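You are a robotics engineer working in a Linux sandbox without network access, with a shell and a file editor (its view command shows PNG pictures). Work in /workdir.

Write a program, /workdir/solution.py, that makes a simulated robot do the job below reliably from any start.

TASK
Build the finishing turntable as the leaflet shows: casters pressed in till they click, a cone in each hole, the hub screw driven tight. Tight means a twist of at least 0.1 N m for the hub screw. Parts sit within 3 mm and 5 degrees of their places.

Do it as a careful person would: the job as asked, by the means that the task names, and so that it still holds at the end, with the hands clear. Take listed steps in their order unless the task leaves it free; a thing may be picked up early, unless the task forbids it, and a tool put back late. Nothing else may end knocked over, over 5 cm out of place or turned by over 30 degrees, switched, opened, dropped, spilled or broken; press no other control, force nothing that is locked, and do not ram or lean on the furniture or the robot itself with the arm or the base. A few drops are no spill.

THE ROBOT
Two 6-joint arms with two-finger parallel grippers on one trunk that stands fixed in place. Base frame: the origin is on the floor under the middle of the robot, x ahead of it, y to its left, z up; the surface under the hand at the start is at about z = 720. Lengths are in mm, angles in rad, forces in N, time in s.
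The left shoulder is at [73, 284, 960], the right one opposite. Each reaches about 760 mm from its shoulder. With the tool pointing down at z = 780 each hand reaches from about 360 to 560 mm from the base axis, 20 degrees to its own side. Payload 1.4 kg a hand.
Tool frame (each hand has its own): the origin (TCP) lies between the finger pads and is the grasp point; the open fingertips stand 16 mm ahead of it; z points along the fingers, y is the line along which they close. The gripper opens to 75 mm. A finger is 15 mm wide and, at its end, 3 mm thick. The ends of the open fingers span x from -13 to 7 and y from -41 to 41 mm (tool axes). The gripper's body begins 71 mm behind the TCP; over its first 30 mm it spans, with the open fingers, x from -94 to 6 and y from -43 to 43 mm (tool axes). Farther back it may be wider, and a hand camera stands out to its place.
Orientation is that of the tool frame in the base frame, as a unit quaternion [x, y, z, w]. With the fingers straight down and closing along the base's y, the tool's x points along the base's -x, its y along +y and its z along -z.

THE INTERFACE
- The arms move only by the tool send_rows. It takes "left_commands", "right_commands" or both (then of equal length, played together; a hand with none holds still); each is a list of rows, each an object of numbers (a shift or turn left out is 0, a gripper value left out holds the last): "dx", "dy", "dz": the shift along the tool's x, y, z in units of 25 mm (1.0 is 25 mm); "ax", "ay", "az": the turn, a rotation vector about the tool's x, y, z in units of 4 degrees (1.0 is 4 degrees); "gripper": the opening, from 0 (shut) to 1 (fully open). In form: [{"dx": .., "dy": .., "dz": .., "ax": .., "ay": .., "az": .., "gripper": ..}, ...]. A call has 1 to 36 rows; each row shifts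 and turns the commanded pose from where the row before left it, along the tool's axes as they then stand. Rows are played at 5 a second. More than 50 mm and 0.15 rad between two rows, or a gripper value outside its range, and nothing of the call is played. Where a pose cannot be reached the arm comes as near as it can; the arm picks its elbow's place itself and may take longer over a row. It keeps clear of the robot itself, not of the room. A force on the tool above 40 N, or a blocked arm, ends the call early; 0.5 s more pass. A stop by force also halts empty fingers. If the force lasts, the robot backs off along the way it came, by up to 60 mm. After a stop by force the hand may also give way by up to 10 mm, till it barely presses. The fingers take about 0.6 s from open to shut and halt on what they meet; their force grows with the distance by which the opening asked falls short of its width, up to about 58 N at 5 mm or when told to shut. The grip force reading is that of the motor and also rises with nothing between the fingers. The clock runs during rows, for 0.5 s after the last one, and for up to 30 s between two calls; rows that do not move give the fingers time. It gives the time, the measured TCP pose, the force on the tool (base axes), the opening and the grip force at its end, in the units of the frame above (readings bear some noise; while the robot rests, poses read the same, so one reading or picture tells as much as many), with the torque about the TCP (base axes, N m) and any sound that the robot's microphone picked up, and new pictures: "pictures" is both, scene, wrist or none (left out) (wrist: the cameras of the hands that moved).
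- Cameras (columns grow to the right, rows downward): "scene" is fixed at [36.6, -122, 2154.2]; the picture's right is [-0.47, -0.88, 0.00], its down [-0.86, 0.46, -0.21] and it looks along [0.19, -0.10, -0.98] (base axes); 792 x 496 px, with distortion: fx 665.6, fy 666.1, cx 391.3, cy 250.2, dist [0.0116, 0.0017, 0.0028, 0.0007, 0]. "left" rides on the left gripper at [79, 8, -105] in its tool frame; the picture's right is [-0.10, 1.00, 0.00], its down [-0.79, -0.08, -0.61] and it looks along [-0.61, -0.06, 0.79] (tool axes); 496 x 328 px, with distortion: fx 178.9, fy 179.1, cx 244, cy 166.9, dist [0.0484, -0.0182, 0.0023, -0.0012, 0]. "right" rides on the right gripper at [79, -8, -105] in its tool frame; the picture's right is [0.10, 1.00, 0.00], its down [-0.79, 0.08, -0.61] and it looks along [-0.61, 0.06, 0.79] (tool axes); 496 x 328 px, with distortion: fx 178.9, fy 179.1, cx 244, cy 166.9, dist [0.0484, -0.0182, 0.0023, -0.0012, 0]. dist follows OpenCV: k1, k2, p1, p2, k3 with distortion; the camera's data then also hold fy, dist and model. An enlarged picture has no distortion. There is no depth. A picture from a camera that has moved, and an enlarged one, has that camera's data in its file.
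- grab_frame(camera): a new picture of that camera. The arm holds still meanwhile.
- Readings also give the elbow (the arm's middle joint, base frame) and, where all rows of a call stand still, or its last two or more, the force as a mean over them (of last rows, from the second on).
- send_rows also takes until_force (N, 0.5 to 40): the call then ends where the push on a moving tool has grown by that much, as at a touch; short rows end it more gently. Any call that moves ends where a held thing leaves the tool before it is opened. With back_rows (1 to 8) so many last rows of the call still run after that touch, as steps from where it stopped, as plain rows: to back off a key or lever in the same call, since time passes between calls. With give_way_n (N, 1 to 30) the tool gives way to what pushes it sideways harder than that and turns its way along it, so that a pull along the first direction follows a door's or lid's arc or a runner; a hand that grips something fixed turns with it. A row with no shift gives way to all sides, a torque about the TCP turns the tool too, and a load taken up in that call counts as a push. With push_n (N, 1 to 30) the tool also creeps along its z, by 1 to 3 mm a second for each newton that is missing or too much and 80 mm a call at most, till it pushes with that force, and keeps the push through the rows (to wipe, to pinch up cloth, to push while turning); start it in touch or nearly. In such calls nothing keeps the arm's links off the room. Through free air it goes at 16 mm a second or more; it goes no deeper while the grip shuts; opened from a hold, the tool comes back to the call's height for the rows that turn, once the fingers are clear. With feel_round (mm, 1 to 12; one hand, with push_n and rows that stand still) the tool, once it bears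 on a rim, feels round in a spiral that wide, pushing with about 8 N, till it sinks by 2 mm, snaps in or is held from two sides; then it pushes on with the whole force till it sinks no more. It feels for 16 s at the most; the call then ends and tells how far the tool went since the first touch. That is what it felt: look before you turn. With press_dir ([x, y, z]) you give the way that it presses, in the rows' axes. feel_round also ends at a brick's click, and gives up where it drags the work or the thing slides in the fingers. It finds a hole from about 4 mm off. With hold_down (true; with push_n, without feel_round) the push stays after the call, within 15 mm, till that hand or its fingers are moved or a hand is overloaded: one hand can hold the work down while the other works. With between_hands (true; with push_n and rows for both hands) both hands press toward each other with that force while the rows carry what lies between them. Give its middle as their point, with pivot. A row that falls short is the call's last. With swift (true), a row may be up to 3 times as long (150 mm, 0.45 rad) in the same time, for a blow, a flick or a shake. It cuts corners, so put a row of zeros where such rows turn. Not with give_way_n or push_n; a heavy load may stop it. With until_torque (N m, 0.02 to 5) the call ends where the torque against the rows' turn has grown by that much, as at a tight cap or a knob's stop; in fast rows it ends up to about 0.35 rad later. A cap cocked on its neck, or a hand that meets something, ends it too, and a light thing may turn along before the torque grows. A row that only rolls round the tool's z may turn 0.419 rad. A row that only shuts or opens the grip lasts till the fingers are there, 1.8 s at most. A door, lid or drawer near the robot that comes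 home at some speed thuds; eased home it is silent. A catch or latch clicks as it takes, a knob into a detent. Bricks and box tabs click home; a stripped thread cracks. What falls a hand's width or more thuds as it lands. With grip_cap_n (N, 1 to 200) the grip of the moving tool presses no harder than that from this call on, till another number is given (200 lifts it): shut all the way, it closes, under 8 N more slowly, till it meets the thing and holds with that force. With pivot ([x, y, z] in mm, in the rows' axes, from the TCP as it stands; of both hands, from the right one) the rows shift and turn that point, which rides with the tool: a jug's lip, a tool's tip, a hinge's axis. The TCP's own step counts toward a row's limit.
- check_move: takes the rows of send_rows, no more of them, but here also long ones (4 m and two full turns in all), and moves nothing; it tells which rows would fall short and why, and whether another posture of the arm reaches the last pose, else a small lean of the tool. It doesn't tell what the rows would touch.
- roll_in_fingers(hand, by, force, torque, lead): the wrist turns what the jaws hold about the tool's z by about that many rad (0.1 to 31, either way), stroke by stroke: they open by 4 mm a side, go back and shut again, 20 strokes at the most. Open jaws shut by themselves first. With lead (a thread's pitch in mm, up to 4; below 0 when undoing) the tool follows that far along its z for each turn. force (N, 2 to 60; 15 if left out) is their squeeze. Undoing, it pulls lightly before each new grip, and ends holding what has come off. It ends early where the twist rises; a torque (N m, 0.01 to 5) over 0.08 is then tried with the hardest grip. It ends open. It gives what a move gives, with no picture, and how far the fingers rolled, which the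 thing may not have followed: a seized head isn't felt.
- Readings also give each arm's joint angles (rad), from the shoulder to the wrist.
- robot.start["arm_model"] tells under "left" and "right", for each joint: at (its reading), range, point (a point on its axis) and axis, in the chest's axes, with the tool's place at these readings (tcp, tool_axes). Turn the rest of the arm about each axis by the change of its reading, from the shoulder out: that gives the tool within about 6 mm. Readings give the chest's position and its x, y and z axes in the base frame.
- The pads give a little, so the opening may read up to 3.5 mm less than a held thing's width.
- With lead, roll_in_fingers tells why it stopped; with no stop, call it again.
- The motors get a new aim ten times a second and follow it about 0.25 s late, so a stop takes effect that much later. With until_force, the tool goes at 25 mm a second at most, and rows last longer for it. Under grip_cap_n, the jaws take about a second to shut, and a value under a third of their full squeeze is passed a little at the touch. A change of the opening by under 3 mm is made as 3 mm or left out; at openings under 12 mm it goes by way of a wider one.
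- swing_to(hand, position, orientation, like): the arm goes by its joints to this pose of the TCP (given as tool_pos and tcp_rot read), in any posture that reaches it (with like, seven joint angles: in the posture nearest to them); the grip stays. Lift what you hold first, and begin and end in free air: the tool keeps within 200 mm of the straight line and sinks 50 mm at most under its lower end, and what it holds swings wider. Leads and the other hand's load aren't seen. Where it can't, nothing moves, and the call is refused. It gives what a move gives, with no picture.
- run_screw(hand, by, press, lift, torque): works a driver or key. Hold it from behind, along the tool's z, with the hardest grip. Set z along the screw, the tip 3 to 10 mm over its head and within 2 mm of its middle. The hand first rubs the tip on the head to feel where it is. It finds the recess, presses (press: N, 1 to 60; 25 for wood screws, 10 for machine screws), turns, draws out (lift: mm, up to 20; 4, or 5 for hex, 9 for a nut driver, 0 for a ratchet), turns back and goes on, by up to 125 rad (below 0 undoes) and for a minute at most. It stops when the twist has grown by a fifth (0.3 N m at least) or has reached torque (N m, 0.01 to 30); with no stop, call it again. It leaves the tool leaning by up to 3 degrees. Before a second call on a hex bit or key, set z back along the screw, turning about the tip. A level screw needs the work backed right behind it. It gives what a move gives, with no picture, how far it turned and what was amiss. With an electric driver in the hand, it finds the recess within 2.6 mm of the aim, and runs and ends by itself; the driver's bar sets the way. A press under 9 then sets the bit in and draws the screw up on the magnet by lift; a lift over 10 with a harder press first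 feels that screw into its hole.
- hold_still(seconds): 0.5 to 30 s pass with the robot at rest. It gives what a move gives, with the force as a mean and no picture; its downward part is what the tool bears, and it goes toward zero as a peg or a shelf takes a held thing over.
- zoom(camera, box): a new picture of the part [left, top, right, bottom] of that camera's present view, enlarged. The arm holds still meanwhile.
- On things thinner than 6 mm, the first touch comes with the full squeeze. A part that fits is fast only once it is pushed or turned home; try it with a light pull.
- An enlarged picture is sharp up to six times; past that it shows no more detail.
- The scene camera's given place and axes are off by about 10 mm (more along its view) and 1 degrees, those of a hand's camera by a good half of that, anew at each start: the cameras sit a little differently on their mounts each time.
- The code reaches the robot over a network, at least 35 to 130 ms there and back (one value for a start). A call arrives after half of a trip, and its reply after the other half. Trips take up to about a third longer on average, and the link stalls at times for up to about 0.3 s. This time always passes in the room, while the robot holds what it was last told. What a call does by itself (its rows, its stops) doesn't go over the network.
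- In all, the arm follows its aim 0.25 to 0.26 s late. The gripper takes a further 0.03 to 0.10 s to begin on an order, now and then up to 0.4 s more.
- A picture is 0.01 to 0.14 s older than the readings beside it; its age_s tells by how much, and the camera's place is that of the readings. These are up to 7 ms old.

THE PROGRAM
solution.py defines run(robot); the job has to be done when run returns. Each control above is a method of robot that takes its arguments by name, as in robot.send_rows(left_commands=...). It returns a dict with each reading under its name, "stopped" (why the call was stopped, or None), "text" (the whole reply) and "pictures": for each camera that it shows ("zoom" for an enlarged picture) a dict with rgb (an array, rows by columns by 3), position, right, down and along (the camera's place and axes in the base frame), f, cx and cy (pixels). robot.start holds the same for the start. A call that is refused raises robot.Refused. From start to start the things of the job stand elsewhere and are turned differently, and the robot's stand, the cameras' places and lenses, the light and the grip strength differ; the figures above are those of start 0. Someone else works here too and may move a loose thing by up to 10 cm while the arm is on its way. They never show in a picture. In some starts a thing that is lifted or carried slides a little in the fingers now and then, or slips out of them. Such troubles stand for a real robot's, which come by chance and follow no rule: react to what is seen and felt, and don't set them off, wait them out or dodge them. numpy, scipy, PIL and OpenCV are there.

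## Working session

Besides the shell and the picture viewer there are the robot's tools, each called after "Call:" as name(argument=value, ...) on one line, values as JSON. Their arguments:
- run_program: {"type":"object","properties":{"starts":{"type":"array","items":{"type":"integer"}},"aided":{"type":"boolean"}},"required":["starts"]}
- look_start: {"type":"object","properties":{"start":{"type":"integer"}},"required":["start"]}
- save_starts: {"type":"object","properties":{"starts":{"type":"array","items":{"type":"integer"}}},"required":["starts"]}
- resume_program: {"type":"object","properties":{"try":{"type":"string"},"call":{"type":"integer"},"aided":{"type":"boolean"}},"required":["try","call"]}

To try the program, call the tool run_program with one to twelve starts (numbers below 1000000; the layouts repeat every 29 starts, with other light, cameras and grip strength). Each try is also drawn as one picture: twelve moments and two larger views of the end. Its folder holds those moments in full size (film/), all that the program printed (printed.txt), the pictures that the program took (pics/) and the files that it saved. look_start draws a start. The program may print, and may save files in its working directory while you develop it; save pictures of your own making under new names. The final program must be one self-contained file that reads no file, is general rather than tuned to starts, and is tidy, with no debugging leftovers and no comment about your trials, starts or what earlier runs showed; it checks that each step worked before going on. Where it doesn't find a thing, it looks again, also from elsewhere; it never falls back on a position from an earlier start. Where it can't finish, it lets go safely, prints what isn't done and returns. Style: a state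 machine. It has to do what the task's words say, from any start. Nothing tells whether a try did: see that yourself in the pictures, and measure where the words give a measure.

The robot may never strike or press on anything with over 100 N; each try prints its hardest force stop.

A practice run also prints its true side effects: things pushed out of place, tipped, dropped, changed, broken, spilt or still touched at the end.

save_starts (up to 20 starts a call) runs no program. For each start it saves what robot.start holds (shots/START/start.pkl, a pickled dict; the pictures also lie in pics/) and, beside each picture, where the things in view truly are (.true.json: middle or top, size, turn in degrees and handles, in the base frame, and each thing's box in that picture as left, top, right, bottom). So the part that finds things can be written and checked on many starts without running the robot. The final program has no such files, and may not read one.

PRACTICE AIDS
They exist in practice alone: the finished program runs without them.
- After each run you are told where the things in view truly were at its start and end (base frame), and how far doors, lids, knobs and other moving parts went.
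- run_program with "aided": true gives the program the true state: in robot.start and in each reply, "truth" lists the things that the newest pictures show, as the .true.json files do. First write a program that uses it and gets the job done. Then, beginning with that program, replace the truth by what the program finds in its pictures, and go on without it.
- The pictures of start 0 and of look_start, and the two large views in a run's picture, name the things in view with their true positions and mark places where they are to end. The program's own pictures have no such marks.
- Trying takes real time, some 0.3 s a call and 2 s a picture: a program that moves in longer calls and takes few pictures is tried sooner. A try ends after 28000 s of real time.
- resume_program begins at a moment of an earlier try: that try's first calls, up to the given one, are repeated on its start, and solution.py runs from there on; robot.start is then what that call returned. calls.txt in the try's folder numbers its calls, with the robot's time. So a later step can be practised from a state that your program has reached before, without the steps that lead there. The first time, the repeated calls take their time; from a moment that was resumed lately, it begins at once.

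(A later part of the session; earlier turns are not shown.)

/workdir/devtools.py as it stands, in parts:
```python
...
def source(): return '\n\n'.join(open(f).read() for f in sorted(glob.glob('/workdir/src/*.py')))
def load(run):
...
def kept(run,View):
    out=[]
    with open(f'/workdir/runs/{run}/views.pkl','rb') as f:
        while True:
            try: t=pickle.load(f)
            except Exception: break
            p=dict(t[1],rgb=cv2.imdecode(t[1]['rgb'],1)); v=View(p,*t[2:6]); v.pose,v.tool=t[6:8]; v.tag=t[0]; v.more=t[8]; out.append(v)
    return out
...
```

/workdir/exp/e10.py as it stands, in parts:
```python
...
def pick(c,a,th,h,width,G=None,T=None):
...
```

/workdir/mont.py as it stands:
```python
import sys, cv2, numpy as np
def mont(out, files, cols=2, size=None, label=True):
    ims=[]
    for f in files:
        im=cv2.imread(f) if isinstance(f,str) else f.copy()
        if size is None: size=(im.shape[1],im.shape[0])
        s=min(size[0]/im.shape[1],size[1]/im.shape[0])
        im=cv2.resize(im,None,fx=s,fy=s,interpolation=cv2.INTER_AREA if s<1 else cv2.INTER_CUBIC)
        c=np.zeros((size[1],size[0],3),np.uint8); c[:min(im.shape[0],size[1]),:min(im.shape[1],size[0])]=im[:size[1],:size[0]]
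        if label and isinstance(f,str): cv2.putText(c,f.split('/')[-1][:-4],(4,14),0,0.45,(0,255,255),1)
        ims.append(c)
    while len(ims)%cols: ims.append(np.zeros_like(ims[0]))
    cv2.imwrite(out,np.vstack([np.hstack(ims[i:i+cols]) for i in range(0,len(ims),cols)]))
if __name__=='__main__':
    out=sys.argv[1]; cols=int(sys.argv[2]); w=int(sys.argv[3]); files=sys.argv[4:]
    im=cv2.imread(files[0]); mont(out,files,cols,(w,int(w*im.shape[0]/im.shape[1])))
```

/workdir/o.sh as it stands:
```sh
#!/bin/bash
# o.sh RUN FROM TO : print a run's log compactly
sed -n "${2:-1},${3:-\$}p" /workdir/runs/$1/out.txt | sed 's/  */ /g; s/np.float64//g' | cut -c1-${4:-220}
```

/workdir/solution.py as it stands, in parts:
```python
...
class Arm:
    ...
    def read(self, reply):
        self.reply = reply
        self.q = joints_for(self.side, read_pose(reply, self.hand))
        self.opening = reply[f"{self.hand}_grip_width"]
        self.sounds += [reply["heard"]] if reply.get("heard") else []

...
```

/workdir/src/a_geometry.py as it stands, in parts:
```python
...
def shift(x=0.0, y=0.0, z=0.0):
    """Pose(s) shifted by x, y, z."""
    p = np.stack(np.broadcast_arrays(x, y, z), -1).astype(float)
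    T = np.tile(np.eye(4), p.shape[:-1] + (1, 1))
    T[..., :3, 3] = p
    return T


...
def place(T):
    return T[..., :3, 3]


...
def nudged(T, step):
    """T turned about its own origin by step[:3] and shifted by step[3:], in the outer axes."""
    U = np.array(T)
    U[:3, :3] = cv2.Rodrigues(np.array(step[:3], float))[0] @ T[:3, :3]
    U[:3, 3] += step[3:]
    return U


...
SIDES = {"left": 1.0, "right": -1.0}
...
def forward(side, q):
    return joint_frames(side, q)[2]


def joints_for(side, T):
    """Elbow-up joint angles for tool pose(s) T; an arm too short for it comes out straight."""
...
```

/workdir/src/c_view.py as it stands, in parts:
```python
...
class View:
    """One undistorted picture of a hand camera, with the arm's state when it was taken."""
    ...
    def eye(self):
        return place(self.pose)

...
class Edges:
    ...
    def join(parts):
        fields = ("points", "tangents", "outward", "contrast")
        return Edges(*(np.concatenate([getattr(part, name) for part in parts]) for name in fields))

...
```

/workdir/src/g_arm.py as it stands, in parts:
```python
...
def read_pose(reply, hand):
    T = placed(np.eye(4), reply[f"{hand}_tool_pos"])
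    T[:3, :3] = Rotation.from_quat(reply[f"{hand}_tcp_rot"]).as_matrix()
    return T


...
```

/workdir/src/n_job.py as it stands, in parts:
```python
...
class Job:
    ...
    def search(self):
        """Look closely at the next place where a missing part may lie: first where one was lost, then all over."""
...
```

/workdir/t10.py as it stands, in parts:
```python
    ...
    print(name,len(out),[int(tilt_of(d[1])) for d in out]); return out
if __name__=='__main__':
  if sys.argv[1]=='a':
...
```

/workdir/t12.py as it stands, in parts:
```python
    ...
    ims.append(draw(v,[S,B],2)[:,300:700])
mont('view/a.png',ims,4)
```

```bash
cd /workdir; for s in 0 1 3 5; do echo == $s; wc -l runs/029_start$s/out.txt; grep -v '^ \|^#\|^END [a-z]* [a-z]*[ ]*(' runs/029_start$s/out.txt | cut -c1-170 | uniq -c | head -24; done; ./o.sh 029_start0 1 75
```

```text
== 0
744 runs/029_start0/out.txt
      1 INSERT: the platter didn't go into its seat
      2 TAKE: the cone isn't under the hand
     48 CARRY: the right arm has no clear way
      1 Not done: 4 cone(s) not fitted; 1 washer(s) not fitted; 1 screw(s) not fitted; the hub screw isn't tight
      1 END t 1791 calls 1214 cpu 282 mem 320
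      1 END hub screw 
      1 END []
== 1
2265 runs/029_start1/out.txt
      1 EXAMINE: the right arm was stopped: stopped in row 26 (right hand): the arm was blocked; the commanded pose is now the measured one
      7 INSERT: the cone didn't go into its seat
      1 CHECK: the platter had moved
      1 the washer doesn't sit in its place
      1 INSERT: the washer didn't go into its seat
      1 TAKE: the washer isn't under the hand
      1 INSERT: the left arm was stopped: stopped in row 4 (left hand): the arm was blocked; the commanded pose is now the measured one
      1 INSERT: the screw didn't go into its seat
      1 CARRY: there is no place for the held screw
      1 The turntable is built.
      1 END t 7096 calls 5251 cpu 347 mem 319
      1 END []
== 3
326 runs/029_start3/out.txt
      1 EXAMINE: no camera gets a sight of [ 231. -183.  732.]
     45 CARRY: the right arm has no clear way
      1 Not done: 5 caster(s) not fitted; 1 sleeve(s) not fitted; 1 platter(s) not fitted; 6 cone(s) not fitted; 1 washer(s) not fitted; 1 screw(s) not fitted; the hub screw isn'
      1 END t 513 calls 372 cpu 119 mem 319
      1 END hub screw 
      1 END []
== 5
2426 runs/029_start5/out.txt
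      1 INSERT: the caster didn't go into its seat
      2 TAKE: the fingers shut to 0.0 mm on the caster
      1 TAKE: the left arm was stopped: stopped in row 6 (left hand): the held thing left the tool; the commanded pose is now the measured one
      1 the caster has slipped out of the left hand
      1 TAKE: the fingers shut to 0.0 mm on the caster
      1 INSERT: the right arm was stopped: stopped in row 8 (right hand): the arm was blocked; the commanded pose is now the measured one
      1 INSERT: the cone didn't go into its seat
      1 CARRY: there is no place for the held cone
      1 INSERT: the cone didn't go into its seat
      1 CARRY: there is no place for the held cone
      1 INSERT: the cone didn't go into its seat
      1 CARRY: there is no place for the held cone
      1 INSERT: the cone didn't go into its seat
      1 CARRY: there is no place for the held cone
      1 INSERT: the cone didn't go into its seat
      1 CARRY: there is no place for the held cone
      1 INSERT: the cone didn't go into its seat
      1 CARRY: there is no place for the held cone
      1 INSERT: the cone didn't go into its seat
      1 CARRY: there is no place for the held cone
      1 INSERT: the cone didn't go into its seat
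      1 CARRY: there is no place for the held cone
      1 INSERT: the cone didn't go into its seat
      1 CARRY: there is no place for the held cone
#0 0s cpu1 SURVEY caster 16
 fingers left True
 fingers right True
 found 33s cone(568 -205 743)t0 a1.07 ; cone(591 -537 743)t0 a1.04 ; cone(505 -603 743)t0 a1.19 ; cone(337 -631 743)t0 a1.16 ; cone(586 -501 733)t115 a1.04 ; caster(413 -159 733)t0 a1.38 ; cone(497 -135 743)t0 a0.93 ; wa
#59 99s cpu54 CHOOSE caster 16
#59 99s cpu54 EXAMINE caster 16
 found 0s caster(412 -158 731)t0 a1.06 T(412 -153 732)t0; screw(360 -162 724)t81 a1.12 
 plan 0s right cost 0.6 seat(366 -259 731) t0 slant 0/0 open 36.0
#63 139s cpu56 TAKE caster 16
 reloc (1.1 0.3 1.6) shown 0.70 agree 0.81
 reloc (-0.4 -0.8 0.3) shown 0.70 agree 0.58
 grip 20.3
#74 158s cpu56 CARRY caster 16
 held 0.70 (-0.1 0.3 11.0) lean -0.1 0.0 h 15.7 w 20.3
 plan 0s right cost 4.3 seat(366 -259 731) t0 slant 0/0 open 20.3
 plate base 0.94 sight 0.69 (-0.1 0.5 0.4 -0.3) #77
#77 161s cpu57 INSERT caster 16
 held 0.73 (-0.2 0.3 11.0) lean -0.4 -0.0 h 15.9 w 20.3
 plate base 0.92 sight 0.60 (-0.0 -0.2 0.0 -0.1) #80
 aim 6 (-0.6 -0.5 3.0) tilt 0.4
 held 0.74 (-0.3 0.4 11.0) lean -0.7 -0.0 h 16.2 w 20.3
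 plate base 0.91 sight 0.60 (-0.0 -0.0 -0.2 -0.1) #88
 aim 6 (0.1 -0.0 4.3) tilt 0.3
 held 0.74 (-0.4 0.4 11.0) lean -0.6 -0.0 h 16.2 w 20.3
 plate base 0.91 sight 0.60 (0.0 -0.2 0.0 -0.0) #96
 aim 2 (-0.3 -0.0 2.9) tilt 0.4
 peck False depth 1.1 #101
 held 0.73 (-0.3 0.4 11.0) lean -0.6 0.0 h 16.2 w 20.3
 plate base 0.89 sight 0.60 (0.0 -0.0 0.7 0.2) #104
 aim 6 (0.3 -0.1 1.1) tilt 0.9
 held 0.75 (-0.3 0.4 11.0) lean -0.6 0.1 h 16.2 w 20.3
 plate base 0.89 sight 0.59 (-0.0 0.4 -0.1 0.0) #112
 aim 6 (1.9 0.2 2.0) tilt 1.4
 held 0.75 (-0.3 0.4 11.0) lean -0.4 0.1 h 16.1 w 20.3
 plate base 0.91 sight 0.59 (0.0 -0.5 0.2 -0.1) #120
 aim 5 (-0.5 0.0 3.3) tilt 0.9
 peck True depth 6.2 #130
#134 227s cpu58 CLICK caster 16
 plate base 0.93 sight 0.56 (-0.1 -0.1 -0.6 0.1) #136
 HEARD snap #145
#147 245s cpu58 CHOOSE caster 15
#147 245s cpu58 EXAMINE caster 15
 found 0s caster(224 -529 733)t0 a1.10 T(227 -523 732)t0
 plan 0s right cost 4.5 seat(357 -322 731) t0 slant 30/30 open 36.0
#151 256s cpu60 TAKE caster 15
 reloc (0.5 -0.6 -0.9) shown 0.65 agree 0.99
 reloc (0.5 0.6 -0.5) shown 0.66 agree 0.96
 reloc (0.1 0.2 -0.7) shown 0.65 agree 0.98
 grip 20.3
#165 276s cpu61 CARRY caster 15
 held 0.71 (1.2 0.4 11.7) lean 30.8 0.4 h 19.9 w 20.3
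 plan 0s right cost 1.9 seat(357 -322 731) t0 slant 29/31 open 20.3
 plate base 0.93 sight 0.74 (0.2 1.6 0.1 -0.8) #168
#168 281s cpu61 INSERT caster 15
 held 0.68 (1.2 0.5 11.7) lean 30.5 0.5 h 20.1 w 20.3
 plate base 0.90 sight 0.71 (-0.1 -0.8 -0.4 -0.1) #171
 aim 6 (-0.1 -0.1 0.8) tilt 1.1
 held 0.67 (1.2 0.5 11.7) lean 31.4 0.6 h 20.5 w 20.3
 plate base 0.90 sight 0.72 (0.0 -0.1 0.1 -0.0) #179
 aim 3 (-0.2 -0.1 1.6) tilt 1.8
 held 0.68 (1.2 0.5 11.7) lean 31.9 0.6 h 20.5 w 20.3
 plate base 0.91 sight 0.72 (-0.0 0.4 -0.0 -0.2) #184
 aim 6 (2.1 0.0 3.0) tilt 2.9
 peck False depth -0.2 #193
 held 0.70 (1.2 0.5 11.8) lean 31.3 0.6 h 20.4 w 20.3
 plate base 0.91 sight 0.72 (0.1 -0.1 -0.3 -0.1) #196
 aim 6 (2.6 0.1 2.6) tilt 1.1
 held 0.67 (1.2 0.5 11.8) lean 32.2 0.5 h 20.6 w 20.3
 plate base 0.89 sight 0.73 (0.0 -0.1 0.1 0.1) #204
 aim 2 (0.2 0.3 2.2) tilt 1.0
 held 0.67 (1.2 0.5 11.8) lean 32.1 0.5 h 20.5 w 20.3
 plate base 0.89 sight 0.72 (-0.0 -0.1 -0.3 -0.2) #208
 aim 1 (0.3 -0.4 2.7) tilt 0.7
 peck True depth 8.2 #212
#216 335s cpu63 CLICK caster 15
```

```bash
cd /workdir && cat > t18.py <<'E'
import os,glob,sys,numpy as np
for run in sys.argv[1:]:
    calls=[l.split() for l in open(f'runs/{run}/calls.txt')]
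    pics=sorted(glob.glob(f'runs/{run}/pics/*zoom*.png'),key=os.path.getmtime); z=[(int(c[0]),float(c[1])) for c in calls if c[3]=='zoom']
    m=np.array([os.path.getmtime(p) for p in pics]); print(run,len(pics),len(z),'real %.0f'%(m[-1]-m[0]), pics[:2])
    n=min(len(z),len(m)); z=np.array(z[:n]); m=m[:n]
    for a in range(0,n-60,max(n//8,60)):
        b=min(a+max(n//8,60),n-1); print('  zooms',b-a,'calls',z[b,0]-z[a,0],'sim %.0f real %.0f'%(z[b,1]-z[a,1],m[b]-m[a]))
    d=np.c_[np.diff(z,axis=0),np.diff(m)]
    A=np.c_[np.ones(len(d)),d[:,0]-1,d[:,1]]; print('  per zoom, per call, per sim s',np.linalg.lstsq(A,d[:,2],rcond=None)[0].round(2), 'median zoom-zoom',np.median(d[d[:,0]==1,2]))
E
python t18.py 029_start0 029_start1 029_start3 029_start5 018_start0 014_start0; ls runs/029_start1/pics | wc -l; ls -la --time-style=full-iso runs/029_start*/out.txt runs/029_start*/solution.py
```

```text
029_start0 330 330 real 0 ['runs/029_start0/pics/011_zoom.png', 'runs/029_start0/pics/106_zoom.png']
  zooms 60 calls 174.0 sim 288 real 0
  zooms 60 calls 234.0 sim 320 real 0
  zooms 60 calls 217.0 sim 300 real 0
  zooms 60 calls 295.0 sim 413 real 0
  zooms 60 calls 202.0 sim 299 real 0
  per zoom, per call, per sim s [0. 0. 0.] median zoom-zoom 0.0
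029_start1 1326 1326 real 0 ['runs/029_start1/pics/4885_zoom.png', 'runs/029_start1/pics/3566_zoom.png']
  zooms 165 calls 574.0 sim 877 real 0
  zooms 165 calls 554.0 sim 795 real 0
  zooms 165 calls 608.0 sim 736 real 0
  zooms 165 calls 656.0 sim 849 real 0
  zooms 165 calls 686.0 sim 884 real 0
  zooms 165 calls 755.0 sim 932 real 0
  zooms 165 calls 608.0 sim 887 real 0
  zooms 165 calls 766.0 sim 1040 real 0
  per zoom, per call, per sim s [0. 0. 0.] median zoom-zoom 0.0
029_start3 121 121 real 0 ['runs/029_start3/pics/011_zoom.png', 'runs/029_start3/pics/272_zoom.png']
  zooms 60 calls 154.0 sim 242 real 0
  zooms 60 calls 206.0 sim 248 real 0
  per zoom, per call, per sim s [0. 0. 0.] median zoom-zoom 0.0
029_start5 1358 1358 real 0 ['runs/029_start5/pics/3566_zoom.png', 'runs/029_start5/pics/2050_zoom.png']
  zooms 169 calls 674.0 sim 1073 real 0
  zooms 169 calls 668.0 sim 1091 real 0
  zooms 169 calls 707.0 sim 908 real 0
  zooms 169 calls 620.0 sim 710 real 0
  zooms 169 calls 632.0 sim 732 real 0
  zooms 169 calls 640.0 sim 739 real 0
  zooms 169 calls 787.0 sim 954 real 0
  zooms 169 calls 764.0 sim 935 real 0
  per zoom, per call, per sim s [0. 0. 0.] median zoom-zoom 0.0
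018_start0 126 126 real 0 ['runs/018_start0/pics/011_zoom.png', 'runs/018_start0/pics/272_zoom.png']
  zooms 60 calls 196.0 sim 298 real 0
  zooms 60 calls 289.0 sim 416 real 0
  per zoom, per call, per sim s [0. 0. 0.] median zoom-zoom 0.0
014_start0 42 42 real 0 ['runs/014_start0/pics/011_zoom.png', 'runs/014_start0/pics/075_zoom.png']
  per zoom, per call, per sim s [0. 0. 0.] median zoom-zoom 0.0
2660
-rw-r--r-- 1 agent agent  34559 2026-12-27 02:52:37.685744860 +0000 runs/029_start0/out.txt
-rw-r--r-- 1 agent agent 141918 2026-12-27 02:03:59.654465020 +0000 runs/029_start0/solution.py
-rw-r--r-- 1 agent agent 108103 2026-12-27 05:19:01.545350387 +0000 runs/029_start1/out.txt
-rw-r--r-- 1 agent agent 141918 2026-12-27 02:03:58.122616599 +0000 runs/029_start1/solution.py
-rw-r--r-- 1 agent agent  15531 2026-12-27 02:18:20.001837269 +0000 runs/029_start3/out.txt
-rw-r--r-- 1 agent agent 141918 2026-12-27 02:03:58.888305543 +0000 runs/029_start3/solution.py
-rw-r--r-- 1 agent agent 116778 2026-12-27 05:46:08.153277338 +0000 runs/029_start5/out.txt
-rw-r--r-- 1 agent agent 141918 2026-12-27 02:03:57.044253574 +0000 runs/029_start5/solution.py
```

```bash
cd /workdir && cat > s.py <<'E'
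import sys,re
def summary(run,lo=0,hi=1e9):
    out=[]; cur=None
    for l in open(f'/workdir/runs/{run}/out.txt'):
        l=re.sub(' +',' ',l.rstrip())
        m=re.match(r'#(\d+) (\d+)s cpu(\d+) (\w+) ?(\w*) (\d+)',l)
        if m:
            n,t,st=int(m[1]),int(m[2]),m[4]
            if st in('CHOOSE','SURVEY') or cur is None: cur=[n,f'#{n} {t}s {m[5]}{m[6]}:']; out.append(cur)
            else: cur[1]+=' '+{'EXAMINE':'E','TAKE':'T','CARRY':'C','INSERT':'I','CLICK':'K','CHECK':'CH','SET_DOWN':'SD','RECOVER':'R','SEARCH':'S'}.get(st,st)
        elif cur is None: continue
        elif l.startswith(' plan'):
            m=re.search(r'(left|right) cost (\S+) (\w+).* t(\d+) slant (\S+)',l); cur[1]+=f'[{m[1][0]}{float(m[2]):.0f}{"" if m[3]=="seat" else " TAB"+m[4]} {m[5]}]' if m else '[none]'
        elif l.startswith(' peck'): cur[1]+='+' if 'True' in l else '-'
        elif l.startswith(' seat'): cur[1]+='('+' '.join(l.split()[1:6:2])+')'
        elif l.startswith(' HEARD'): cur[1]+='"'+l.split()[1][:5]
        elif not l.startswith(' ') and not l.startswith('END '): cur[1]+=' !'+l.split(': ',1)[-1].replace('the ','')[:38]+'!'
        elif l.startswith('END t '): out.append([n,l])
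    for n,l in out:
        if lo<=n<=hi: print(re.sub(r'(.{8,90}?)\1{2,}',r'\1 (x)',l)[:330])
for r in sys.argv[1].split(','): print('==',r); summary(r,*map(float,sys.argv[2:]))
E
python s.py 029_start0,029_start1,029_start3,029_start5
```

```text
== 029_start0
#0 0s caster16:
#59 99s caster16: E[r1 0/0] T C[r4 0/0] I-+ K"snap
#147 245s caster15: E[r4 30/30] T C[r2 29/31] I-+ K"snap
#227 352s caster14: E[r1 0/0] T C[r0 0/1] I+ K"snap
#268 414s caster13: E[r1 0/0] T C[r0 0/1] I---+ K"snap
#369 544s caster12: E[r1 0/0] T C[r1 0/0] I+ K"snap
#420 624s caster11: E[r1 5/5] T C[r2 5/4] I-+ K"snap
#496 729s sleeve10: E[r0 0/0] T C[r0 1/0] I-----+ CH(1.2 0.3 0.74)
#623 888s platter9: E[r2 20/20] T C[r1 20/20] I-------------- !platter didn't go into its seat! R C SD
#825 1167s platter9: E[r0 0/0] T C[r0 0/1] I-+ CH
#887 1261s cone8: E[r2 10/10] T !cone isn't under hand! R
#902 1289s cone8: E[r1 0/0] T C[r1 1/1] I+ CH(0.9 0.2 0.75)
#955 1364s cone7: E[r1 0/0] T !cone isn't under hand! R
#971 1395s cone7: E[r1 0/0] T C[r0 1/0] I-+ CH(0.9 0.2 0.72)
#1042 1488s cone6: E[r5 25/25] T C[r2 26/24] !right arm has no clear way! R C[r10 TAB40 25/15 (x)] !right arm has no clear way! R C[r10 TAB40 25/16] !right arm has no clear way! R C[r10 TAB40 26 (x)/15] !right arm has no clear way! R C[r10 TAB40 26 (x)/15] !right arm has no clear way! R C[r10 TAB40 27 (x)/15] !right arm has no c
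END t 1791 calls 1214 cpu 282 mem 320
== 029_start1
#0 0s caster16:
#58 102s caster16: E[r1 10/10] T C[r1 10/10] I-------+ K"snap
#265 394s caster15: E !right arm was stopped: stopped in row ! R
#274 414s caster15: E[r1 0/0] T C[r1 0/0] I-+ K"snap
#338 510s caster14: E[r1 5/5] T C[r0 6/6] I+ K"snap
#394 606s caster13: E[r3 20/20] T C[r1 20/20] I---+ K"snap
#493 737s caster12: E[l4 25/25] T C[l2 26/26] I+ K"snap
#549 832s caster11: E[r1 0/0] T C[r0 1/1] I-+ K"snap
#616 929s sleeve10: E[l2 20/20] T C[l1 20/20] I-+ CH(0.7 0.1 0.74)
#687 1042s platter9: E[l2 20/20] T C[l1 20/20] I+ CH
#722 1110s cone8: E[r4 25/25] T C[r2 25/27] I--+ CH(1.0 0.1 0.72)
#811 1226s cone7: E[r3 20/20] T C[r1 20/19] I--+ CH(1.4 0.3 0.67)
#902 1348s cone6: E[r1 0/0] T C[r0 0/2] I-+ CH(1.1 0.8 0.41)
#966 1436s cone5: E[r1 0/0] T C[r1 0/1] I-+ CH(0.9 0.7 0.61)
#1023 1515s cone4: E[r3 20/20] T C[r1 21/21] I+ CH(1.0 0.4 0.75)
#1081 1601s cone3: E[r1 0/0] T C[r6 1/1] I- C[r13 1/0] I-------------- !cone didn't go into its seat! R C SD
#1460 2061s cone3: E S
#1471 2084s cone3: S
#1478 2094s cone3: S
#1484 2099s cone3: S
#1490 2103s cone3: E[r1 0/0] T C[r1 1/3] I-------------- !cone didn't go into its seat! R C SD
#1887 2597s cone3: E[l4 8/30] T C[l7 8/29] C[l11 17/28] I-- C[l13 27/26] I-------------- !cone didn't go into its seat! R C SD
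#2324 3160s cone3: E S
#2334 3173s cone3: E[l4 25/25] T C[l2 26/25] I-------------- !cone didn't go into its seat! R C SD
#2678 3606s cone3: E[l6 8/30] T C[l12 8/30] C[l13 17/30] I-------------- !cone didn't go into its seat! R C SD
#3043 4091s cone3: E[l4 13/25] T C[l4 13/25] I-------------- !cone didn't go into its seat! R C SD
#3481 4640s cone3: E[l4 8/30] T C[l14 8/28] I++-----+------ !cone didn't go into its seat! R C SD
#3876 5136s cone3: E[l3 13/25] T C[l2 12/26] I+ CH(0.8 0.6 0.38)
#3933 5227s washer2: E[l9 10/10] T C[l2 11/11] I+-+-+ CH !platter had moved! R CH(1.4 7.4 0.19) !washer doesn't sit in its place! E[r1 5/5] T C[r11 6/9] I-------------- !washer didn't go into its seat! R C SD
#4370 5799s washer2: E[r3 15/15] T !washer isn't under hand! R
#4389 5850s washer2: E[r4 20/20] T C[r2 19/19] I+ CH(0.8 0.1 0.80)
#4430 5930s screw1: E[l19 46/35] T C[l26 46/35] I-+--- C[l41 TAB81 36/45] SD
#4588 6152s screw1: E[l20 46/35] T C[l14 46/34] I- !left arm was stopped: stopped in row 4! R C[l46 TAB81 41/46] SD
#4663 6268s screw1: E[l34 TAB81 1/1] T C[l39 TAB81 1/2] SD
#4699 6330s screw1: E[r24 41/40] T C[r2 41/31] I-------------+ !screw didn't go into its seat! R C !there is no place for held screw! R C[r2 29/29] I+ CH(0.5 1.1 0.63)
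#5197 6969s 0: FETCH_DRIVER SEAT_BIT DRIVE"click RETURN_DRIVER FINAL_CHECK !The turntable is built.!
END t 7096 calls 5251 cpu 347 mem 319
== 029_start3
#0 0s caster16:
#57 94s caster16: E !no camera gets a sight of [ 231. -183.! R
#60 132s caster16: E[r7 35/35] T C[r3 35/35] I-----+ K"snap
#207 316s caster15: E[r6 30/30] T C[r3 30/30] !right arm has no clear way! R C[r3 31 (x)/31] !right arm has no clear way! R C[r3 31 (x)/30] !right arm has no clear way! R C[r3 31/31 (x)] !right arm has no clear way! R C[r3 32/31 (x)] !right arm has no clear way! R GIVE_UP C SD GIVE_UP !5 caster(s) not fitted; 1 sleeve(s) no!
END t 513 calls 372 cpu 119 mem 319
== 029_start5
#0 0s caster16:
#58 99s caster16: E[r5 20/20] T C[r3 21/20] I-+ K"snap
#147 266s caster15: E[l4 25/25] T C[l2 25/25] I+ K"snap
#218 393s caster14: E[l1 10/10] T C[l1 10/11] I+ K"snap
#281 507s caster13: E[l1 0/0] T C[l1 1/0] I+ K"snap
#349 622s caster12: E[l1 0/0] T C[l0 0/0] I--+ K"snap
#458 781s caster11: E[l5 25/25] T C[l2 26/26] I-------------- !caster didn't go into its seat! R C SD
#793 1226s caster11: E[l14 TAB72 8/8] T C[l13 TAB72 9/9] SD
#818 1273s caster11: E[l13 TAB72 2/2] T !fingers shut to 0.0 mm on caster! R
#846 1324s caster11: E S
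#857 1341s caster11: E[l12 17/55] T !fingers shut to 0.0 mm on caster! R
#886 1396s caster11: E S
#896 1408s caster11: E[l16 27/55] T !left arm was stopped: stopped in row 6! R !caster has slipped out of left hand!
#917 1456s caster11: S
#923 1458s caster11: E[l13 TAB72 8/8] T !fingers shut to 0.0 mm on caster! R
#951 1515s caster11: E[l16 TAB72 23/23] T C[l17 TAB72 23/40] SD
#977 1563s caster11: E[l7 32/40] T C[l3 32/39] I--+ K"snap
#1071 1694s sleeve10: E[l5 35/35] T C[l3 35/36] I-+ CH(1.0 0.1 0.72)
#1159 1835s platter9: E[l0 5/5] T C[l0 5/5] I-+ CH
#1219 1926s cone8: E[l2 15/15] T C[l1 14/15] I+ CH(1.2 0.0 0.65)
#1265 2005s cone7: E[r8 35/35] T C[r14 TAB0 36/35] SD
#1286 2055s cone7: E[r7 35/35] T C[r14 TAB0 35/35] SD
#1309 2096s cone7: E[r7 35/35] T C[r14 TAB0 34/35] SD
#1340 2151s cone7: E[r7 35/35] T C[r6 35/35] I----+ CH(0.6 0.8 0.65)
#1513 2389s cone6: E[r7 30/30] T C[r3 29/31] I--- C[r8 27/27] C[r10 20/27] I- C[r8 26/26] I------ !right arm was stopped: stopped in row ! R C[r3 29/26] I-------------- !cone didn't go into its seat! R C !there is no place for held cone! R C[r36 27/27] I-------------- !cone didn't go into its seat! R C !there is no place for hel
END t 7175 calls 5512 cpu 455 mem 319
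```

```bash
cd /workdir && grep -l feel_round exp/*.py runs/*/solution.py | tr '\n' ' '; grep -h feel_round exp/*.py | cut -c1-250; python - <<'E'
from devtools import *
import os
for r in sorted(os.listdir('runs')):
    if r[:3]<'029' and os.path.exists(f'runs/{r}/solution.py') and os.path.exists(f'runs/{r}/log.pkl') and 'feel_round' in open(f'runs/{r}/solution.py').read():
        for n,k,x in load(r):
            if 'feel_round' in k and isinstance(x,dict): print(r,{a:b for a,b in k.items() if 'commands' not in a},[ (a,b) for a,b in x.items() if not a.startswith(('left_','right_','chest','truth','text','pictures'))])
E
```

```text
exp/e6.py runs/010_start14/solution.py runs/010_start2/solution.py runs/010_start9/solution.py         else: r=a.rest(3,push_n=10,press_dir=down,feel_round=2)
010_start14 {'push_n': 10, 'press_dir': [0.573576436351046, 0.0, 0.8191520442889918], 'feel_round': 2} [('stopped', None), ('time_s', 227.2), ("right joints allow a turn about the tool's z of", [2.094, -1.92]), ('the right tool went since the first touch', [-0.7, 0.4, -1.4])]
010_start2 {'push_n': 10, 'press_dir': [0.573576436351046, 0.0, 0.8191520442889918], 'feel_round': 2} [('stopped', None), ('time_s', 232.5), ("right joints allow a turn about the tool's z of", [2.094, -2.094]), ('the right tool went since the first touch', [-0.4, 0.6, -1.2])]
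010_start9 {'push_n': 10, 'press_dir': [0.573576436351046, 0.0, 0.8191520442889918], 'feel_round': 2} [('stopped', None), ('time_s', 210.9), ("right joints allow a turn about the tool's z of", [2.094, -1.92]), ('the right tool went since the first touch', [0.2, -0.6, -1.2])]
```

```bash
cd /workdir && awk '/^#58 /{p=1} /^#265 /{p=0} p' runs/029_start1/out.txt | grep -v held | sed 's/  */ /g; s/plate base//; s/sight//' | tr '\n' '|' | sed 's/| peck/\n peck/g' | cut -c1-420; echo; awk '/^#1081 /{p=1} /^#1460 /{p=0} p' runs/029_start1/out.txt | grep  'aim\|peck' | sed 's/  */ /g' | tr '\n' '|' | sed 's/| peck/\n peck/g' | cut -c1-220
```

```text
#58 102s cpu69 CHOOSE caster 16|#58 102s cpu69 EXAMINE caster 16| found 1s cone(569 -469 744)t0 a1.00 T(571 -473 743)t0; caster(521 -482 732)t0 a1.44 T(523 -485 732)t0; caster(497 -435 732)t0 a1.37 T(500 -438 732)t0| plan 0s right cost 1.0 seat(486 -58 731) t0 slant 10/10 open 36.0|#62 142s cpu71 TAKE caster 16| reloc (-1.1 0.3 0.6) shown 0.70 agree 0.80| reloc (0.2 -0.6 0.8) shown 0.70 agree 0.72| grip 20.3|#70 159s
 peck False depth -1.1 #92|  0.87  0.53 (-0.0 0.1 -0.1 -0.0) #95| aim 5 (0.5 0.3 1.5) tilt 0.3|  0.90  0.50 (0.2 -0.9 0.9 0.2) #102| aim 6 (1.4 0.5 1.3) tilt 0.4|  0.88  0.49 (-0.1 0.3 -0.2 -0.0) #110| aim 6 (1.7 0.3 1.3) tilt 0.3
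 peck False depth 0.5 #119|  0.88  0.51 (-0.0 0.5 -0.1 0.2) #122| aim 3 (1.0 0.3 1.7) tilt 0.3|  0.93  0.48 (0.0 -0.6 -0.4 -0.0) #127| aim 6 (0.4 0.4 1.1) tilt 0.5|  0.90  0.49 (0.1 -0.2 0.8 -0.2) #135| aim 6 (0.8 0.4 1.0) tilt 0.5
 peck False depth 0.6 #144|  0.92  0.51 (-0.2 0.7 -1.3 -0.1) #147| aim 4 (1.8 0.9 3.4) tilt 0.4|  0.92  0.49 (0.2 -0.4 -0.1 0.0) #153| aim 1 (1.7 1.1 3.3) tilt 0.4
 peck False depth -0.9 #157|  0.92  0.51 (-0.2 0.3 -0.0 0.2) #160| aim 6 (-0.9 -0.7 2.5) tilt 0.6|  0.90  0.50 (-0.0 -0.5 0.3 -0.2) #168| aim 6 (0.2 -0.1 2.7) tilt 0.8|  0.91  0.49 (0.2 0.0 -0.4 0.3) #176| aim 6 (2.1 1.1 2.6) tilt 0.6
 peck False depth 0.9 #185|  0.88  0.52 (-0.1 1.2 0.3 0.1) #188| aim 2 (0.9 0.2 2.9) tilt 0.4|  0.93  0.48 (0.1 -0.9 -0.4 0.0) #192| aim 2 (1.7 0.8 3.2) tilt 0.6|  0.94  0.48 (-0.0 -0.2 -0.3 -0.4) #196| aim 6 (0.7 0.2 4.4) tilt 0.5
 peck False depth -1.5 #205|  0.94  0.50 (0.0 0.5 0.7 0.1) #208| aim 6 (-0.1 0.4 2.1) tilt 0.4|  0.92  0.48 (0.1 -0.3 0.1 -0.0) #216| aim 3 (0.6 0.4 2.3) tilt 0.7|  0.92  0.48 (-0.0 -0.0 -0.1 0.1) #221| aim 0 (0.6 0.5 2.1) tilt 0.7
 peck False depth -0.0 #224|  0.90  0.52 (-0.2 0.4 -0.3 -0.2) #227| aim 1 (1.4 0.3 3.0) tilt 0.7|  0.89  0.51 (-0.1 -0.4 0.3 0.3) #230| aim 6 (0.3 -0.1 1.3) tilt 0.4|  0.89  0.50 (0.0 0.5 -0.1 -0.5) #238| aim 3 (1.3 0.4 2.2) tilt 0.6
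 peck True depth 7.3 #246|#250 370s cpu77 CLICK caster 16|  0.94  0.59 (0.0 -0.9 0.5 0.4) #252| HEARD snap #263|

 aim 6 (1.8 0.9 2.8) tilt 1.5| aim 6 (1.6 1.0 4.0) tilt 2.3| aim 6 (1.3 0.4 2.5) tilt 3.6
 peck False depth -0.4 #1129| aim 5 (0.8 0.3 2.0) tilt 1.3| aim 6 (0.7 0.5 2.4) tilt 1.9| aim 6 (0.3 0.3 2.2) tilt 3.6| aim 6 (0.7 0.9 1.7) tilt 3.8
 peck False depth -0.2 #1170| aim 6 (2.1 0.9 3.1) tilt 2.4| aim 2 (1.2 0.4 2.9) tilt 0.6| aim 1 (1.2 0.9 3.0) tilt 0.8
 peck False depth -0.8 #1189| aim 3 (0.8 0.5 1.7) tilt 0.2| aim 0 (0.6 0.3 1.7) tilt 0.2
 peck False depth -0.8 #1200| aim 6 (0.4 0.5 3.2) tilt 0.6| aim 6 (2.5 1.3 4.3) tilt 1.4| aim 6 (1.5 0.6 1.7) tilt 1.4
 peck False depth -0.5 #1228| aim 2 (1.1 0.2 2.0) tilt 0.4| aim 0 (0.5 0.0 1.8) tilt 0.2
 peck False depth -0.6 #1238| aim 2 (1.2 0.4 2.3) tilt 1.3| aim 6 (-0.1 -0.2 3.0) tilt 2.1| aim 6 (1.9 0.8 3.1) tilt 2.3
 peck False depth -0.9 #1262| aim 5 (1.0 0.8 1.9) tilt 1.4| aim 6 (-0.1 0.2 1.9) tilt 1.9| aim 6 (1.1 0.5 2.1) tilt 2.3
 peck False depth -0.8 #1289| aim 6 (1.1 0.2 3.1) tilt 1.0| aim 1 (1.1 0.7 2.8) tilt 1.0
 peck False depth -0.6 #1304| aim 3 (0.8 0.5 2.4) tilt 0.7| aim 6 (0.9 0.2 2.7) tilt 1.5| aim 6 (1.4 0.7 3.1) tilt 2.7
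 peck False depth -0.2 #1329| aim 6 (2.1 0.6 0.5) tilt 0.8| aim 5 (0.7 0.5 2.0) tilt 0.8| aim 0 (0.7 0.6 2.0) tilt 0.8
 peck False depth -0.4 #1350| aim 6 (1.9 1.2 6.0) tilt 0.6| aim 6 (-0.0 -0.1 2.5) tilt 0.6| aim 2 (1.9 0.7 3.3) tilt 0.7
 peck False depth -0.5 #1374| aim 6 (1.9 1.2 4.3) tilt 1.9| aim 2 (1.9 1.2 3.5) tilt 1.3| aim 6 (0.9 0.0 2.5) tilt 2.4
 peck False depth -0.4 #1398| aim 4 (1.1 0.7 1.9) tilt 1.1| aim 5 (2.1 0.8 3.4) tilt 1.2| aim 1 (0.6 0.6 1.6) tilt 1.4
 peck False depth -0.3 #1418| aim 5 (1.5 0.7 2.4) tilt 1.3| aim 6 (-0.0 -0.3 2.6) tilt 1.3| aim 6 (1.6 0.9 2.9) tilt 2.0
 peck False depth -0.9 #1445| aim 2 (1.7 1.5 2.4) tilt 41.0|
```

```bash
cd /workdir && cat > v.py <<'E'
import sys
from devtools import *
exec(source())
def views(run,pick):
    with open(f'/workdir/runs/{run}/views.pkl','rb') as f:
        while True:
            try: t=pickle.load(f)
            except Exception: return
            if pick(t[8].get('n',0),t[0]):
                p=dict(t[1],rgb=cv2.imdecode(t[1]['rgb'],1)); v=View(p,*t[2:6]); v.pose,v.tool=t[6:8]; v.tag=t[0]; v.more=t[8]; v.n=t[8].get('n',0); yield v
if __name__=='__main__':
    ims=[]; cols=4
    for a in sys.argv[1:]:
        if a.isdigit(): cols=int(a); continue
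        run,spec=a.split(':'); rs=[list(map(int,(x.split('-')*2)[:2])) for x in spec.split(',')]
        for v in views(run,lambda n,t:any(a<=n<=b for a,b in rs)):
            im=np.ascontiguousarray(v.rgb[...,::-1]); cv2.putText(im,f'{v.n} {v.tag} {v.hand[0]}',(4,22),0,.8,(0,255,255),2); ims.append(im)
    w=1400//cols; print(len(ims)); mont('view/a.png',ims[:cols*cols+cols*2],cols,(w,w*328//496))
E
python v.py 029_start1:1085-1110,1192-1193,3890-3932 5
```

```text
21
```

View /workdir/view/a.png

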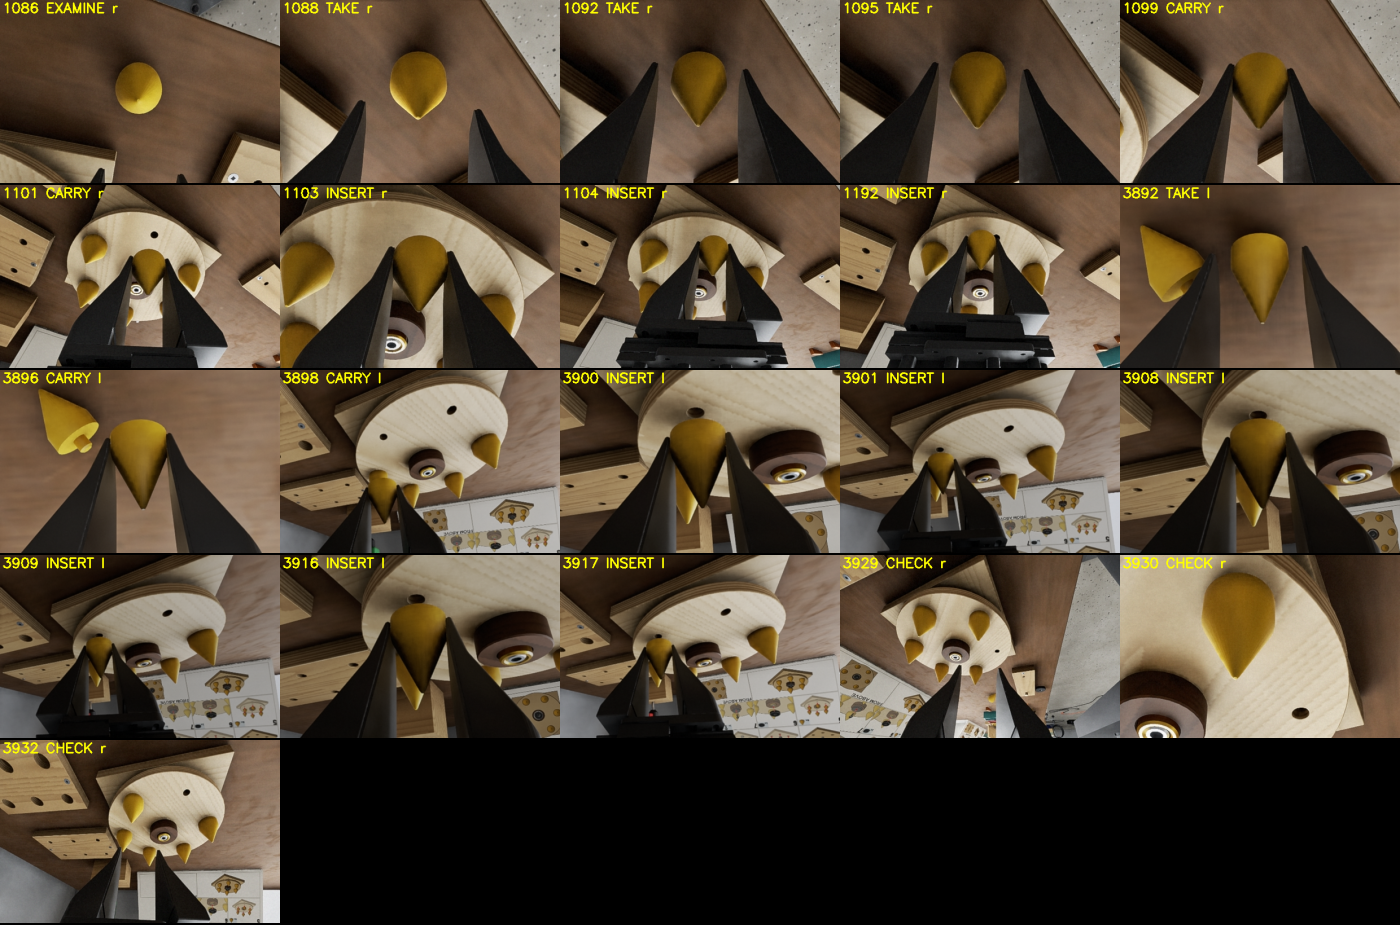

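```bash
cd /workdir && cat > t19.py <<'E'
from devtools import *
exec(source())
def calls(run):
    "all moving calls with per-row orders"
    cmd={}; prev={}; out=[]
    with open(f'/workdir/runs/{run}/log.pkl','rb') as f:
        i=-1
        while True:
            try: n,k,r=pickle.load(f)
            except Exception: break
            i+=1
            if isinstance(r,str) or n=='start': continue
            if n=='swing_to': h=k['hand']; cmd[h]=forward(SIDES[h],np.delete(k['like'],2)); prev[h]=joints_for(SIDES[h],read_pose(r,h))
            if n=='send_rows':
                for h in SIDES:
                    if h+'_commands' in k and h in cmd:
                        if r['stopped']: del cmd[h]; continue
                        O=[cmd[h]]
                        for row in k[h+'_commands']:
                            O.append(O[-1]@nudged(np.eye(4),np.r_[np.radians([row.get(a,0)*4 for a in('ax','ay','az')]),[row.get(a,0)*25 for a in('dx','dy','dz')]]))
                        cmd[h]=O[-1]; q=joints_for(SIDES[h],read_pose(r,h))
                        out.append(dict(i=i,h=h,O=joints_for(SIDES[h],np.array(O)),q0=prev[h],q=q,t=r['time_s'],J=np.delete(r[h+'_joint angles'],2),F=r[h+'_contact_force'],w=r[h+'_grip_width'])); prev[h]=q
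    return out
if __name__=='__main__':
    D={r:calls(r) for r in ('029_start0','029_start1','029_start3','029_start5')}; pickle.dump(D,open('calls29.pkl','wb'))
E
python t19.py; cat > t20.py <<'E'
from devtools import *
exec(source())
D=pickle.load(open('calls29.pkl','rb'))
a,b=int(sys.argv[2]),int(sys.argv[3])
for c in D[sys.argv[1]]:
    if a<=c['i']<=b:
        s=SIDES[c['h']]; P=place(forward(s,c['q'])@shift(z=25)); f=lambda v:' '.join('%5.1f'%x for x in v*1e3)
        print(c['i'],len(c['O'])-1,'do',f((c['O'][-1]-c['O'][0])[:5]),'|dq',f((c['q']-c['q0'])[:5]),'|gap',f((c['O'][-1]-c['q'])[:5]),'|',P.round(1))
E
sed -i '1i import sys' t20.py; python t20.py 029_start1 1102 1130;python t20.py 029_start1 92 120
```

```text
1102 9 do  20.2 121.1  63.4 -139.8   2.1 |dq  13.6  67.6  68.4 -136.1   0.1 |gap  12.1  30.9   8.1 -17.4  13.8 | [ 370.5 -122.1  776.3]
1105 4 do   0.0  21.5  -0.0 -19.7   9.2 |dq   0.4  22.5   6.0 -20.4   8.4 |gap  11.7  29.9   2.1 -16.7  14.7 | [ 370.4 -124.2  766.8]
1106 4 do  -0.0 -58.2  -0.0  -6.0   0.0 |dq  -0.3  -6.9  -0.9  -6.7  -0.7 |gap  12.0 -21.4   3.0 -16.0  15.4 | [ 373.5 -122.6  769. ]
1107 4 do   0.0  -0.0   0.0   0.0   0.0 |dq   0.2  -0.0  -0.4   0.4   0.0 |gap  11.8 -21.4   3.4 -16.5  15.4 | [ 373.5 -122.5  769.1]
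1108 4 do  -0.0   0.0  -0.0   0.0   0.0 |dq   0.5  -0.2  -0.0   0.3  -0.0 |gap  11.3 -21.1   3.5 -16.7  15.4 | [ 373.5 -122.5  769.2]
1109 4 do   0.0  -0.0   0.0  -0.0   0.0 |dq   0.2  -0.0  -0.4   0.4   0.0 |gap  11.1 -21.1   3.9 -17.2  15.4 | [ 373.5 -122.4  769.3]
1110 4 do   0.0   0.0  -0.0   0.0   0.0 |dq   1.1   0.6  -1.0   0.8   1.9 |gap  10.0 -21.7   4.8 -18.0  13.5 | [ 373.8 -122.8  769.3]
1113 4 do  -0.0  -0.0  -0.0  30.3  26.3 |dq  -0.8  -0.7   0.8   8.8  22.5 |gap  10.8 -21.0   4.0   3.5  17.4 | [ 374.3 -128.6  769.9]
1114 4 do  -0.0   0.0  -0.0   0.0   0.0 |dq  -0.2  -1.0   0.9  -0.1  -0.0 |gap  10.9 -20.0   3.1   3.6  17.4 | [ 374.7 -129.4  770.1]
1115 4 do   0.0   0.0   0.0 -15.1   0.0 |dq   0.4  -1.8   2.4  -4.5   0.8 |gap  10.6 -18.2   0.7  -7.1  16.6 | [ 375.1 -128.9  770.1]
1116 4 do   0.0  34.7  -0.0  -6.0  -0.0 |dq  -0.0   2.1  -0.0  -0.1  -0.4 |gap  10.6  14.4   0.8 -13.0  17.0 | [ 374.7 -129.   769.4]
1117 4 do  -0.0   4.7   0.0  -5.9   0.0 |dq   0.1  -0.8   1.5  -2.6   0.4 |gap  10.5  19.9  -0.7 -16.3  16.5 | [ 374.9 -128.8  769.3]
1118 4 do  -0.0   4.4  -0.0  -5.3  -0.0 |dq   0.5   3.3  -4.4   1.1   0.0 |gap  10.0  21.1   3.7 -22.7  16.5 | [ 375.5 -128.2  769. ]
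1121 4 do   0.0   3.6   0.0   4.3  25.5 |dq  -0.0   0.1   0.7  -0.8  22.2 |gap  10.0  24.5   3.0 -17.6  19.8 | [ 378.2 -132.9  769.1]
1122 4 do  -0.0   3.5  -0.0   0.0   0.0 |dq   0.7   2.7   0.6  -1.2   1.6 |gap   9.3  25.4   2.4 -16.4  18.2 | [ 378.3 -133.7  768.1]
1123 4 do   0.0   0.0   0.0  -0.0   0.0 |dq   0.6  -0.5   1.3  -0.8   0.0 |gap   8.7  25.8   1.1 -15.6  18.2 | [ 378.  -133.6  768. ]
1124 4 do   0.0  -0.0  -0.0   0.0  -0.0 |dq  -0.4  -0.1   0.5  -1.0  -2.0 |gap   9.1  25.9   0.6 -14.7  20.2 | [ 378.2 -133.6  767.9]
1125 4 do  -0.0  -0.0   0.0  -0.0   0.0 |dq   0.6   1.9  -2.7   3.1   1.6 |gap   8.6  24.1   3.3 -17.7  18.6 | [ 378.3 -133.9  767.9]
1126 4 do   0.0  -0.0   0.0  -0.0   0.0 |dq  -0.3  -0.2   0.8  -0.6   0.0 |gap   8.9  24.2   2.6 -17.2  18.6 | [ 378.2 -134.   767.8]
1127 7 do  -0.0  14.8  -0.0   0.0   0.0 |dq  -0.7   5.8   1.6  -1.5  -1.1 |gap   9.6  33.3   1.0 -15.7  19.7 | [ 377.  -134.7  765.5]
1128 4 do   0.0  13.5   5.9 -13.2  -4.8 |dq   1.9   1.1  -0.3  -0.3   2.0 |gap   7.7  45.7   7.2 -28.6  12.9 | [ 376.8 -134.4  765.2]
1129 2 do  -7.7 -51.2  -8.2  28.9 -12.8 |dq  -3.0  -2.2   0.0   1.8  -2.0 |gap   3.0  -3.2  -1.0  -1.4   2.1 | [ 377.1 -135.   766. ]
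1130 5 do -43.0  22.3 -43.2  55.9 -77.4 |dq -40.2   3.6 -20.3  46.5 -61.1 |gap   0.2  15.4 -23.8   7.9 -14.2 | [ 374.6 -141.   769.8]
92 2 do   5.2 -42.6   1.3  -0.5   8.5 |dq   2.9  -2.4   0.6   0.4   2.6 |gap  -2.9  -5.7  -2.2  -0.4  -2.6 | [494.7 -57.7 744.9]
93 5 do   0.0 -37.9 -23.1  38.9  21.9 |dq  -1.4  -3.5  -2.6  20.1   6.9 |gap  -1.5 -40.1 -22.7  18.3  12.4 | [492.4 -61.3 747.1]
96 4 do   0.0   0.0  -0.0 -37.7   0.0 |dq   0.6  -1.4 -13.0  -6.8   0.3 |gap  -2.1 -38.7  -9.7 -12.7  12.1 | [497.5 -57.3 751. ]
97 4 do  -0.0  60.0  -0.0  27.7   0.0 |dq  -0.4   1.4   1.4   1.2  -1.3 |gap  -1.8  20.0 -11.1  13.8  13.4 | [496.6 -57.9 750. ]
98 4 do   0.0   8.0   0.0   5.4   0.0 |dq   2.3  14.0   0.1  11.2   2.2 |gap  -4.0  13.9 -11.2   8.0  11.2 | [491.1 -60.3 743.3]
99 4 do  -0.0  -0.0  -8.9   0.0   5.7 |dq  -2.4   0.4  -8.4   1.7  -0.8 |gap  -1.6  13.5 -11.8   6.3  17.7 | [493.6 -60.2 745.1]
100 4 do  -0.0  -0.0  -2.1   0.0   0.0 |dq   1.9  -0.9   1.4  -1.2   7.4 |gap  -3.5  14.5 -15.3   7.5  10.3 | [493.6 -60.1 745.2]
103 4 do   0.0  -0.0  -1.2  -0.0   0.0 |dq  -0.4   2.9  -4.8   3.3  -0.8 |gap  -3.1  11.6 -11.7   4.2  11.1 | [493.3 -59.3 745. ]
104 4 do  -0.0  -0.0  -1.2  -0.0   0.0 |dq   0.5   1.0  -2.4   1.4   0.9 |gap  -3.6  10.5 -10.5   2.8  10.1 | [493.2 -58.7 745.1]
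105 4 do   0.0  -0.0   0.0  -0.0   0.0 |dq  -1.4  -1.7   4.2  -2.5  -0.2 |gap  -2.3  12.3 -14.7   5.3  10.3 | [493.2 -59.5 744.9]
106 4 do   0.0  -0.0  -1.6  -0.0   0.0 |dq   0.9   0.9  -2.5   1.1  -1.1 |gap  -3.2  11.4 -13.8   4.2  11.5 | [493.  -58.4 745.1]
107 4 do  -0.0   0.0   0.0  -0.0   0.0 |dq  -0.2   0.7  -1.9   1.5   1.7 |gap  -3.0  10.7 -12.0   2.6   9.8 | [493.3 -58.8 745.2]
108 4 do   0.0  -0.0   0.0   0.0   0.0 |dq  -0.4  -3.0   5.8  -5.3  -1.3 |gap  -2.6  13.6 -17.7   7.9  11.1 | [493.3 -58.7 745.2]
111 4 do   0.0  -0.0   0.0  -0.0   0.0 |dq  -0.2   0.9  -1.3   0.5  -0.2 |gap  -2.3  12.7 -16.4   7.4  11.3 | [493.5 -58.8 745.1]
112 4 do   0.0  -0.0   0.0  -0.0   0.0 |dq   0.3   1.7  -3.3   2.2   2.2 |gap  -2.7  11.0 -13.1   5.2   9.1 | [493.8 -58.8 745.1]
113 4 do   0.0  -0.0   0.0  -0.0   0.0 |dq   0.0   0.0   0.0   0.0   0.0 |gap  -2.7  11.0 -13.1   5.2   9.1 | [493.8 -58.8 745.1]
114 4 do   0.0  -0.0   0.0  -0.0   0.0 |dq  -0.6  -0.3   0.7  -1.0  -1.6 |gap  -2.0  11.4 -13.7   6.2  10.7 | [493.8 -58.6 745.1]
115 4 do  -0.0   0.0   0.0   0.0   0.0 |dq   0.7  -0.2   0.3  -0.2   0.1 |gap  -2.7  11.5 -14.0   6.3  10.6 | [493.6 -58.3 745.1]
116 4 do   0.0   0.0  -0.0   0.0   0.0 |dq  -1.2   0.5  -0.9   0.6  -0.5 |gap  -1.5  11.1 -13.1   5.8  11.1 | [493.9 -58.9 745.1]
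117 7 do   0.0   8.0  -0.0   0.0   0.0 |dq   2.2   1.0  -0.3  -0.2   2.1 |gap  -3.7  18.1 -12.8   5.9   8.9 | [493.6 -58.3 744.7]
118 4 do   0.0  19.0   8.4  -0.4   0.6 |dq  -0.9   3.8   3.0  -0.5   0.3 |gap  -2.8  33.3  -7.4   6.0   9.3 | [492.3 -59.6 742.2]
119 2 do   2.8 -41.5   5.8  -5.9  -9.3 |dq   1.5  -2.6   0.2  -0.0  -1.2 |gap  -1.5  -5.5  -1.8   0.1   1.1 | [492.3 -58.5 743.4]
120 5 do  -0.0 -47.9  19.1  17.1  14.4 |dq  -1.1 -15.1   8.1   7.5   1.8 |gap  -0.4 -38.3   9.2   9.7  13.8 | [491.4 -60.  748.6]
```

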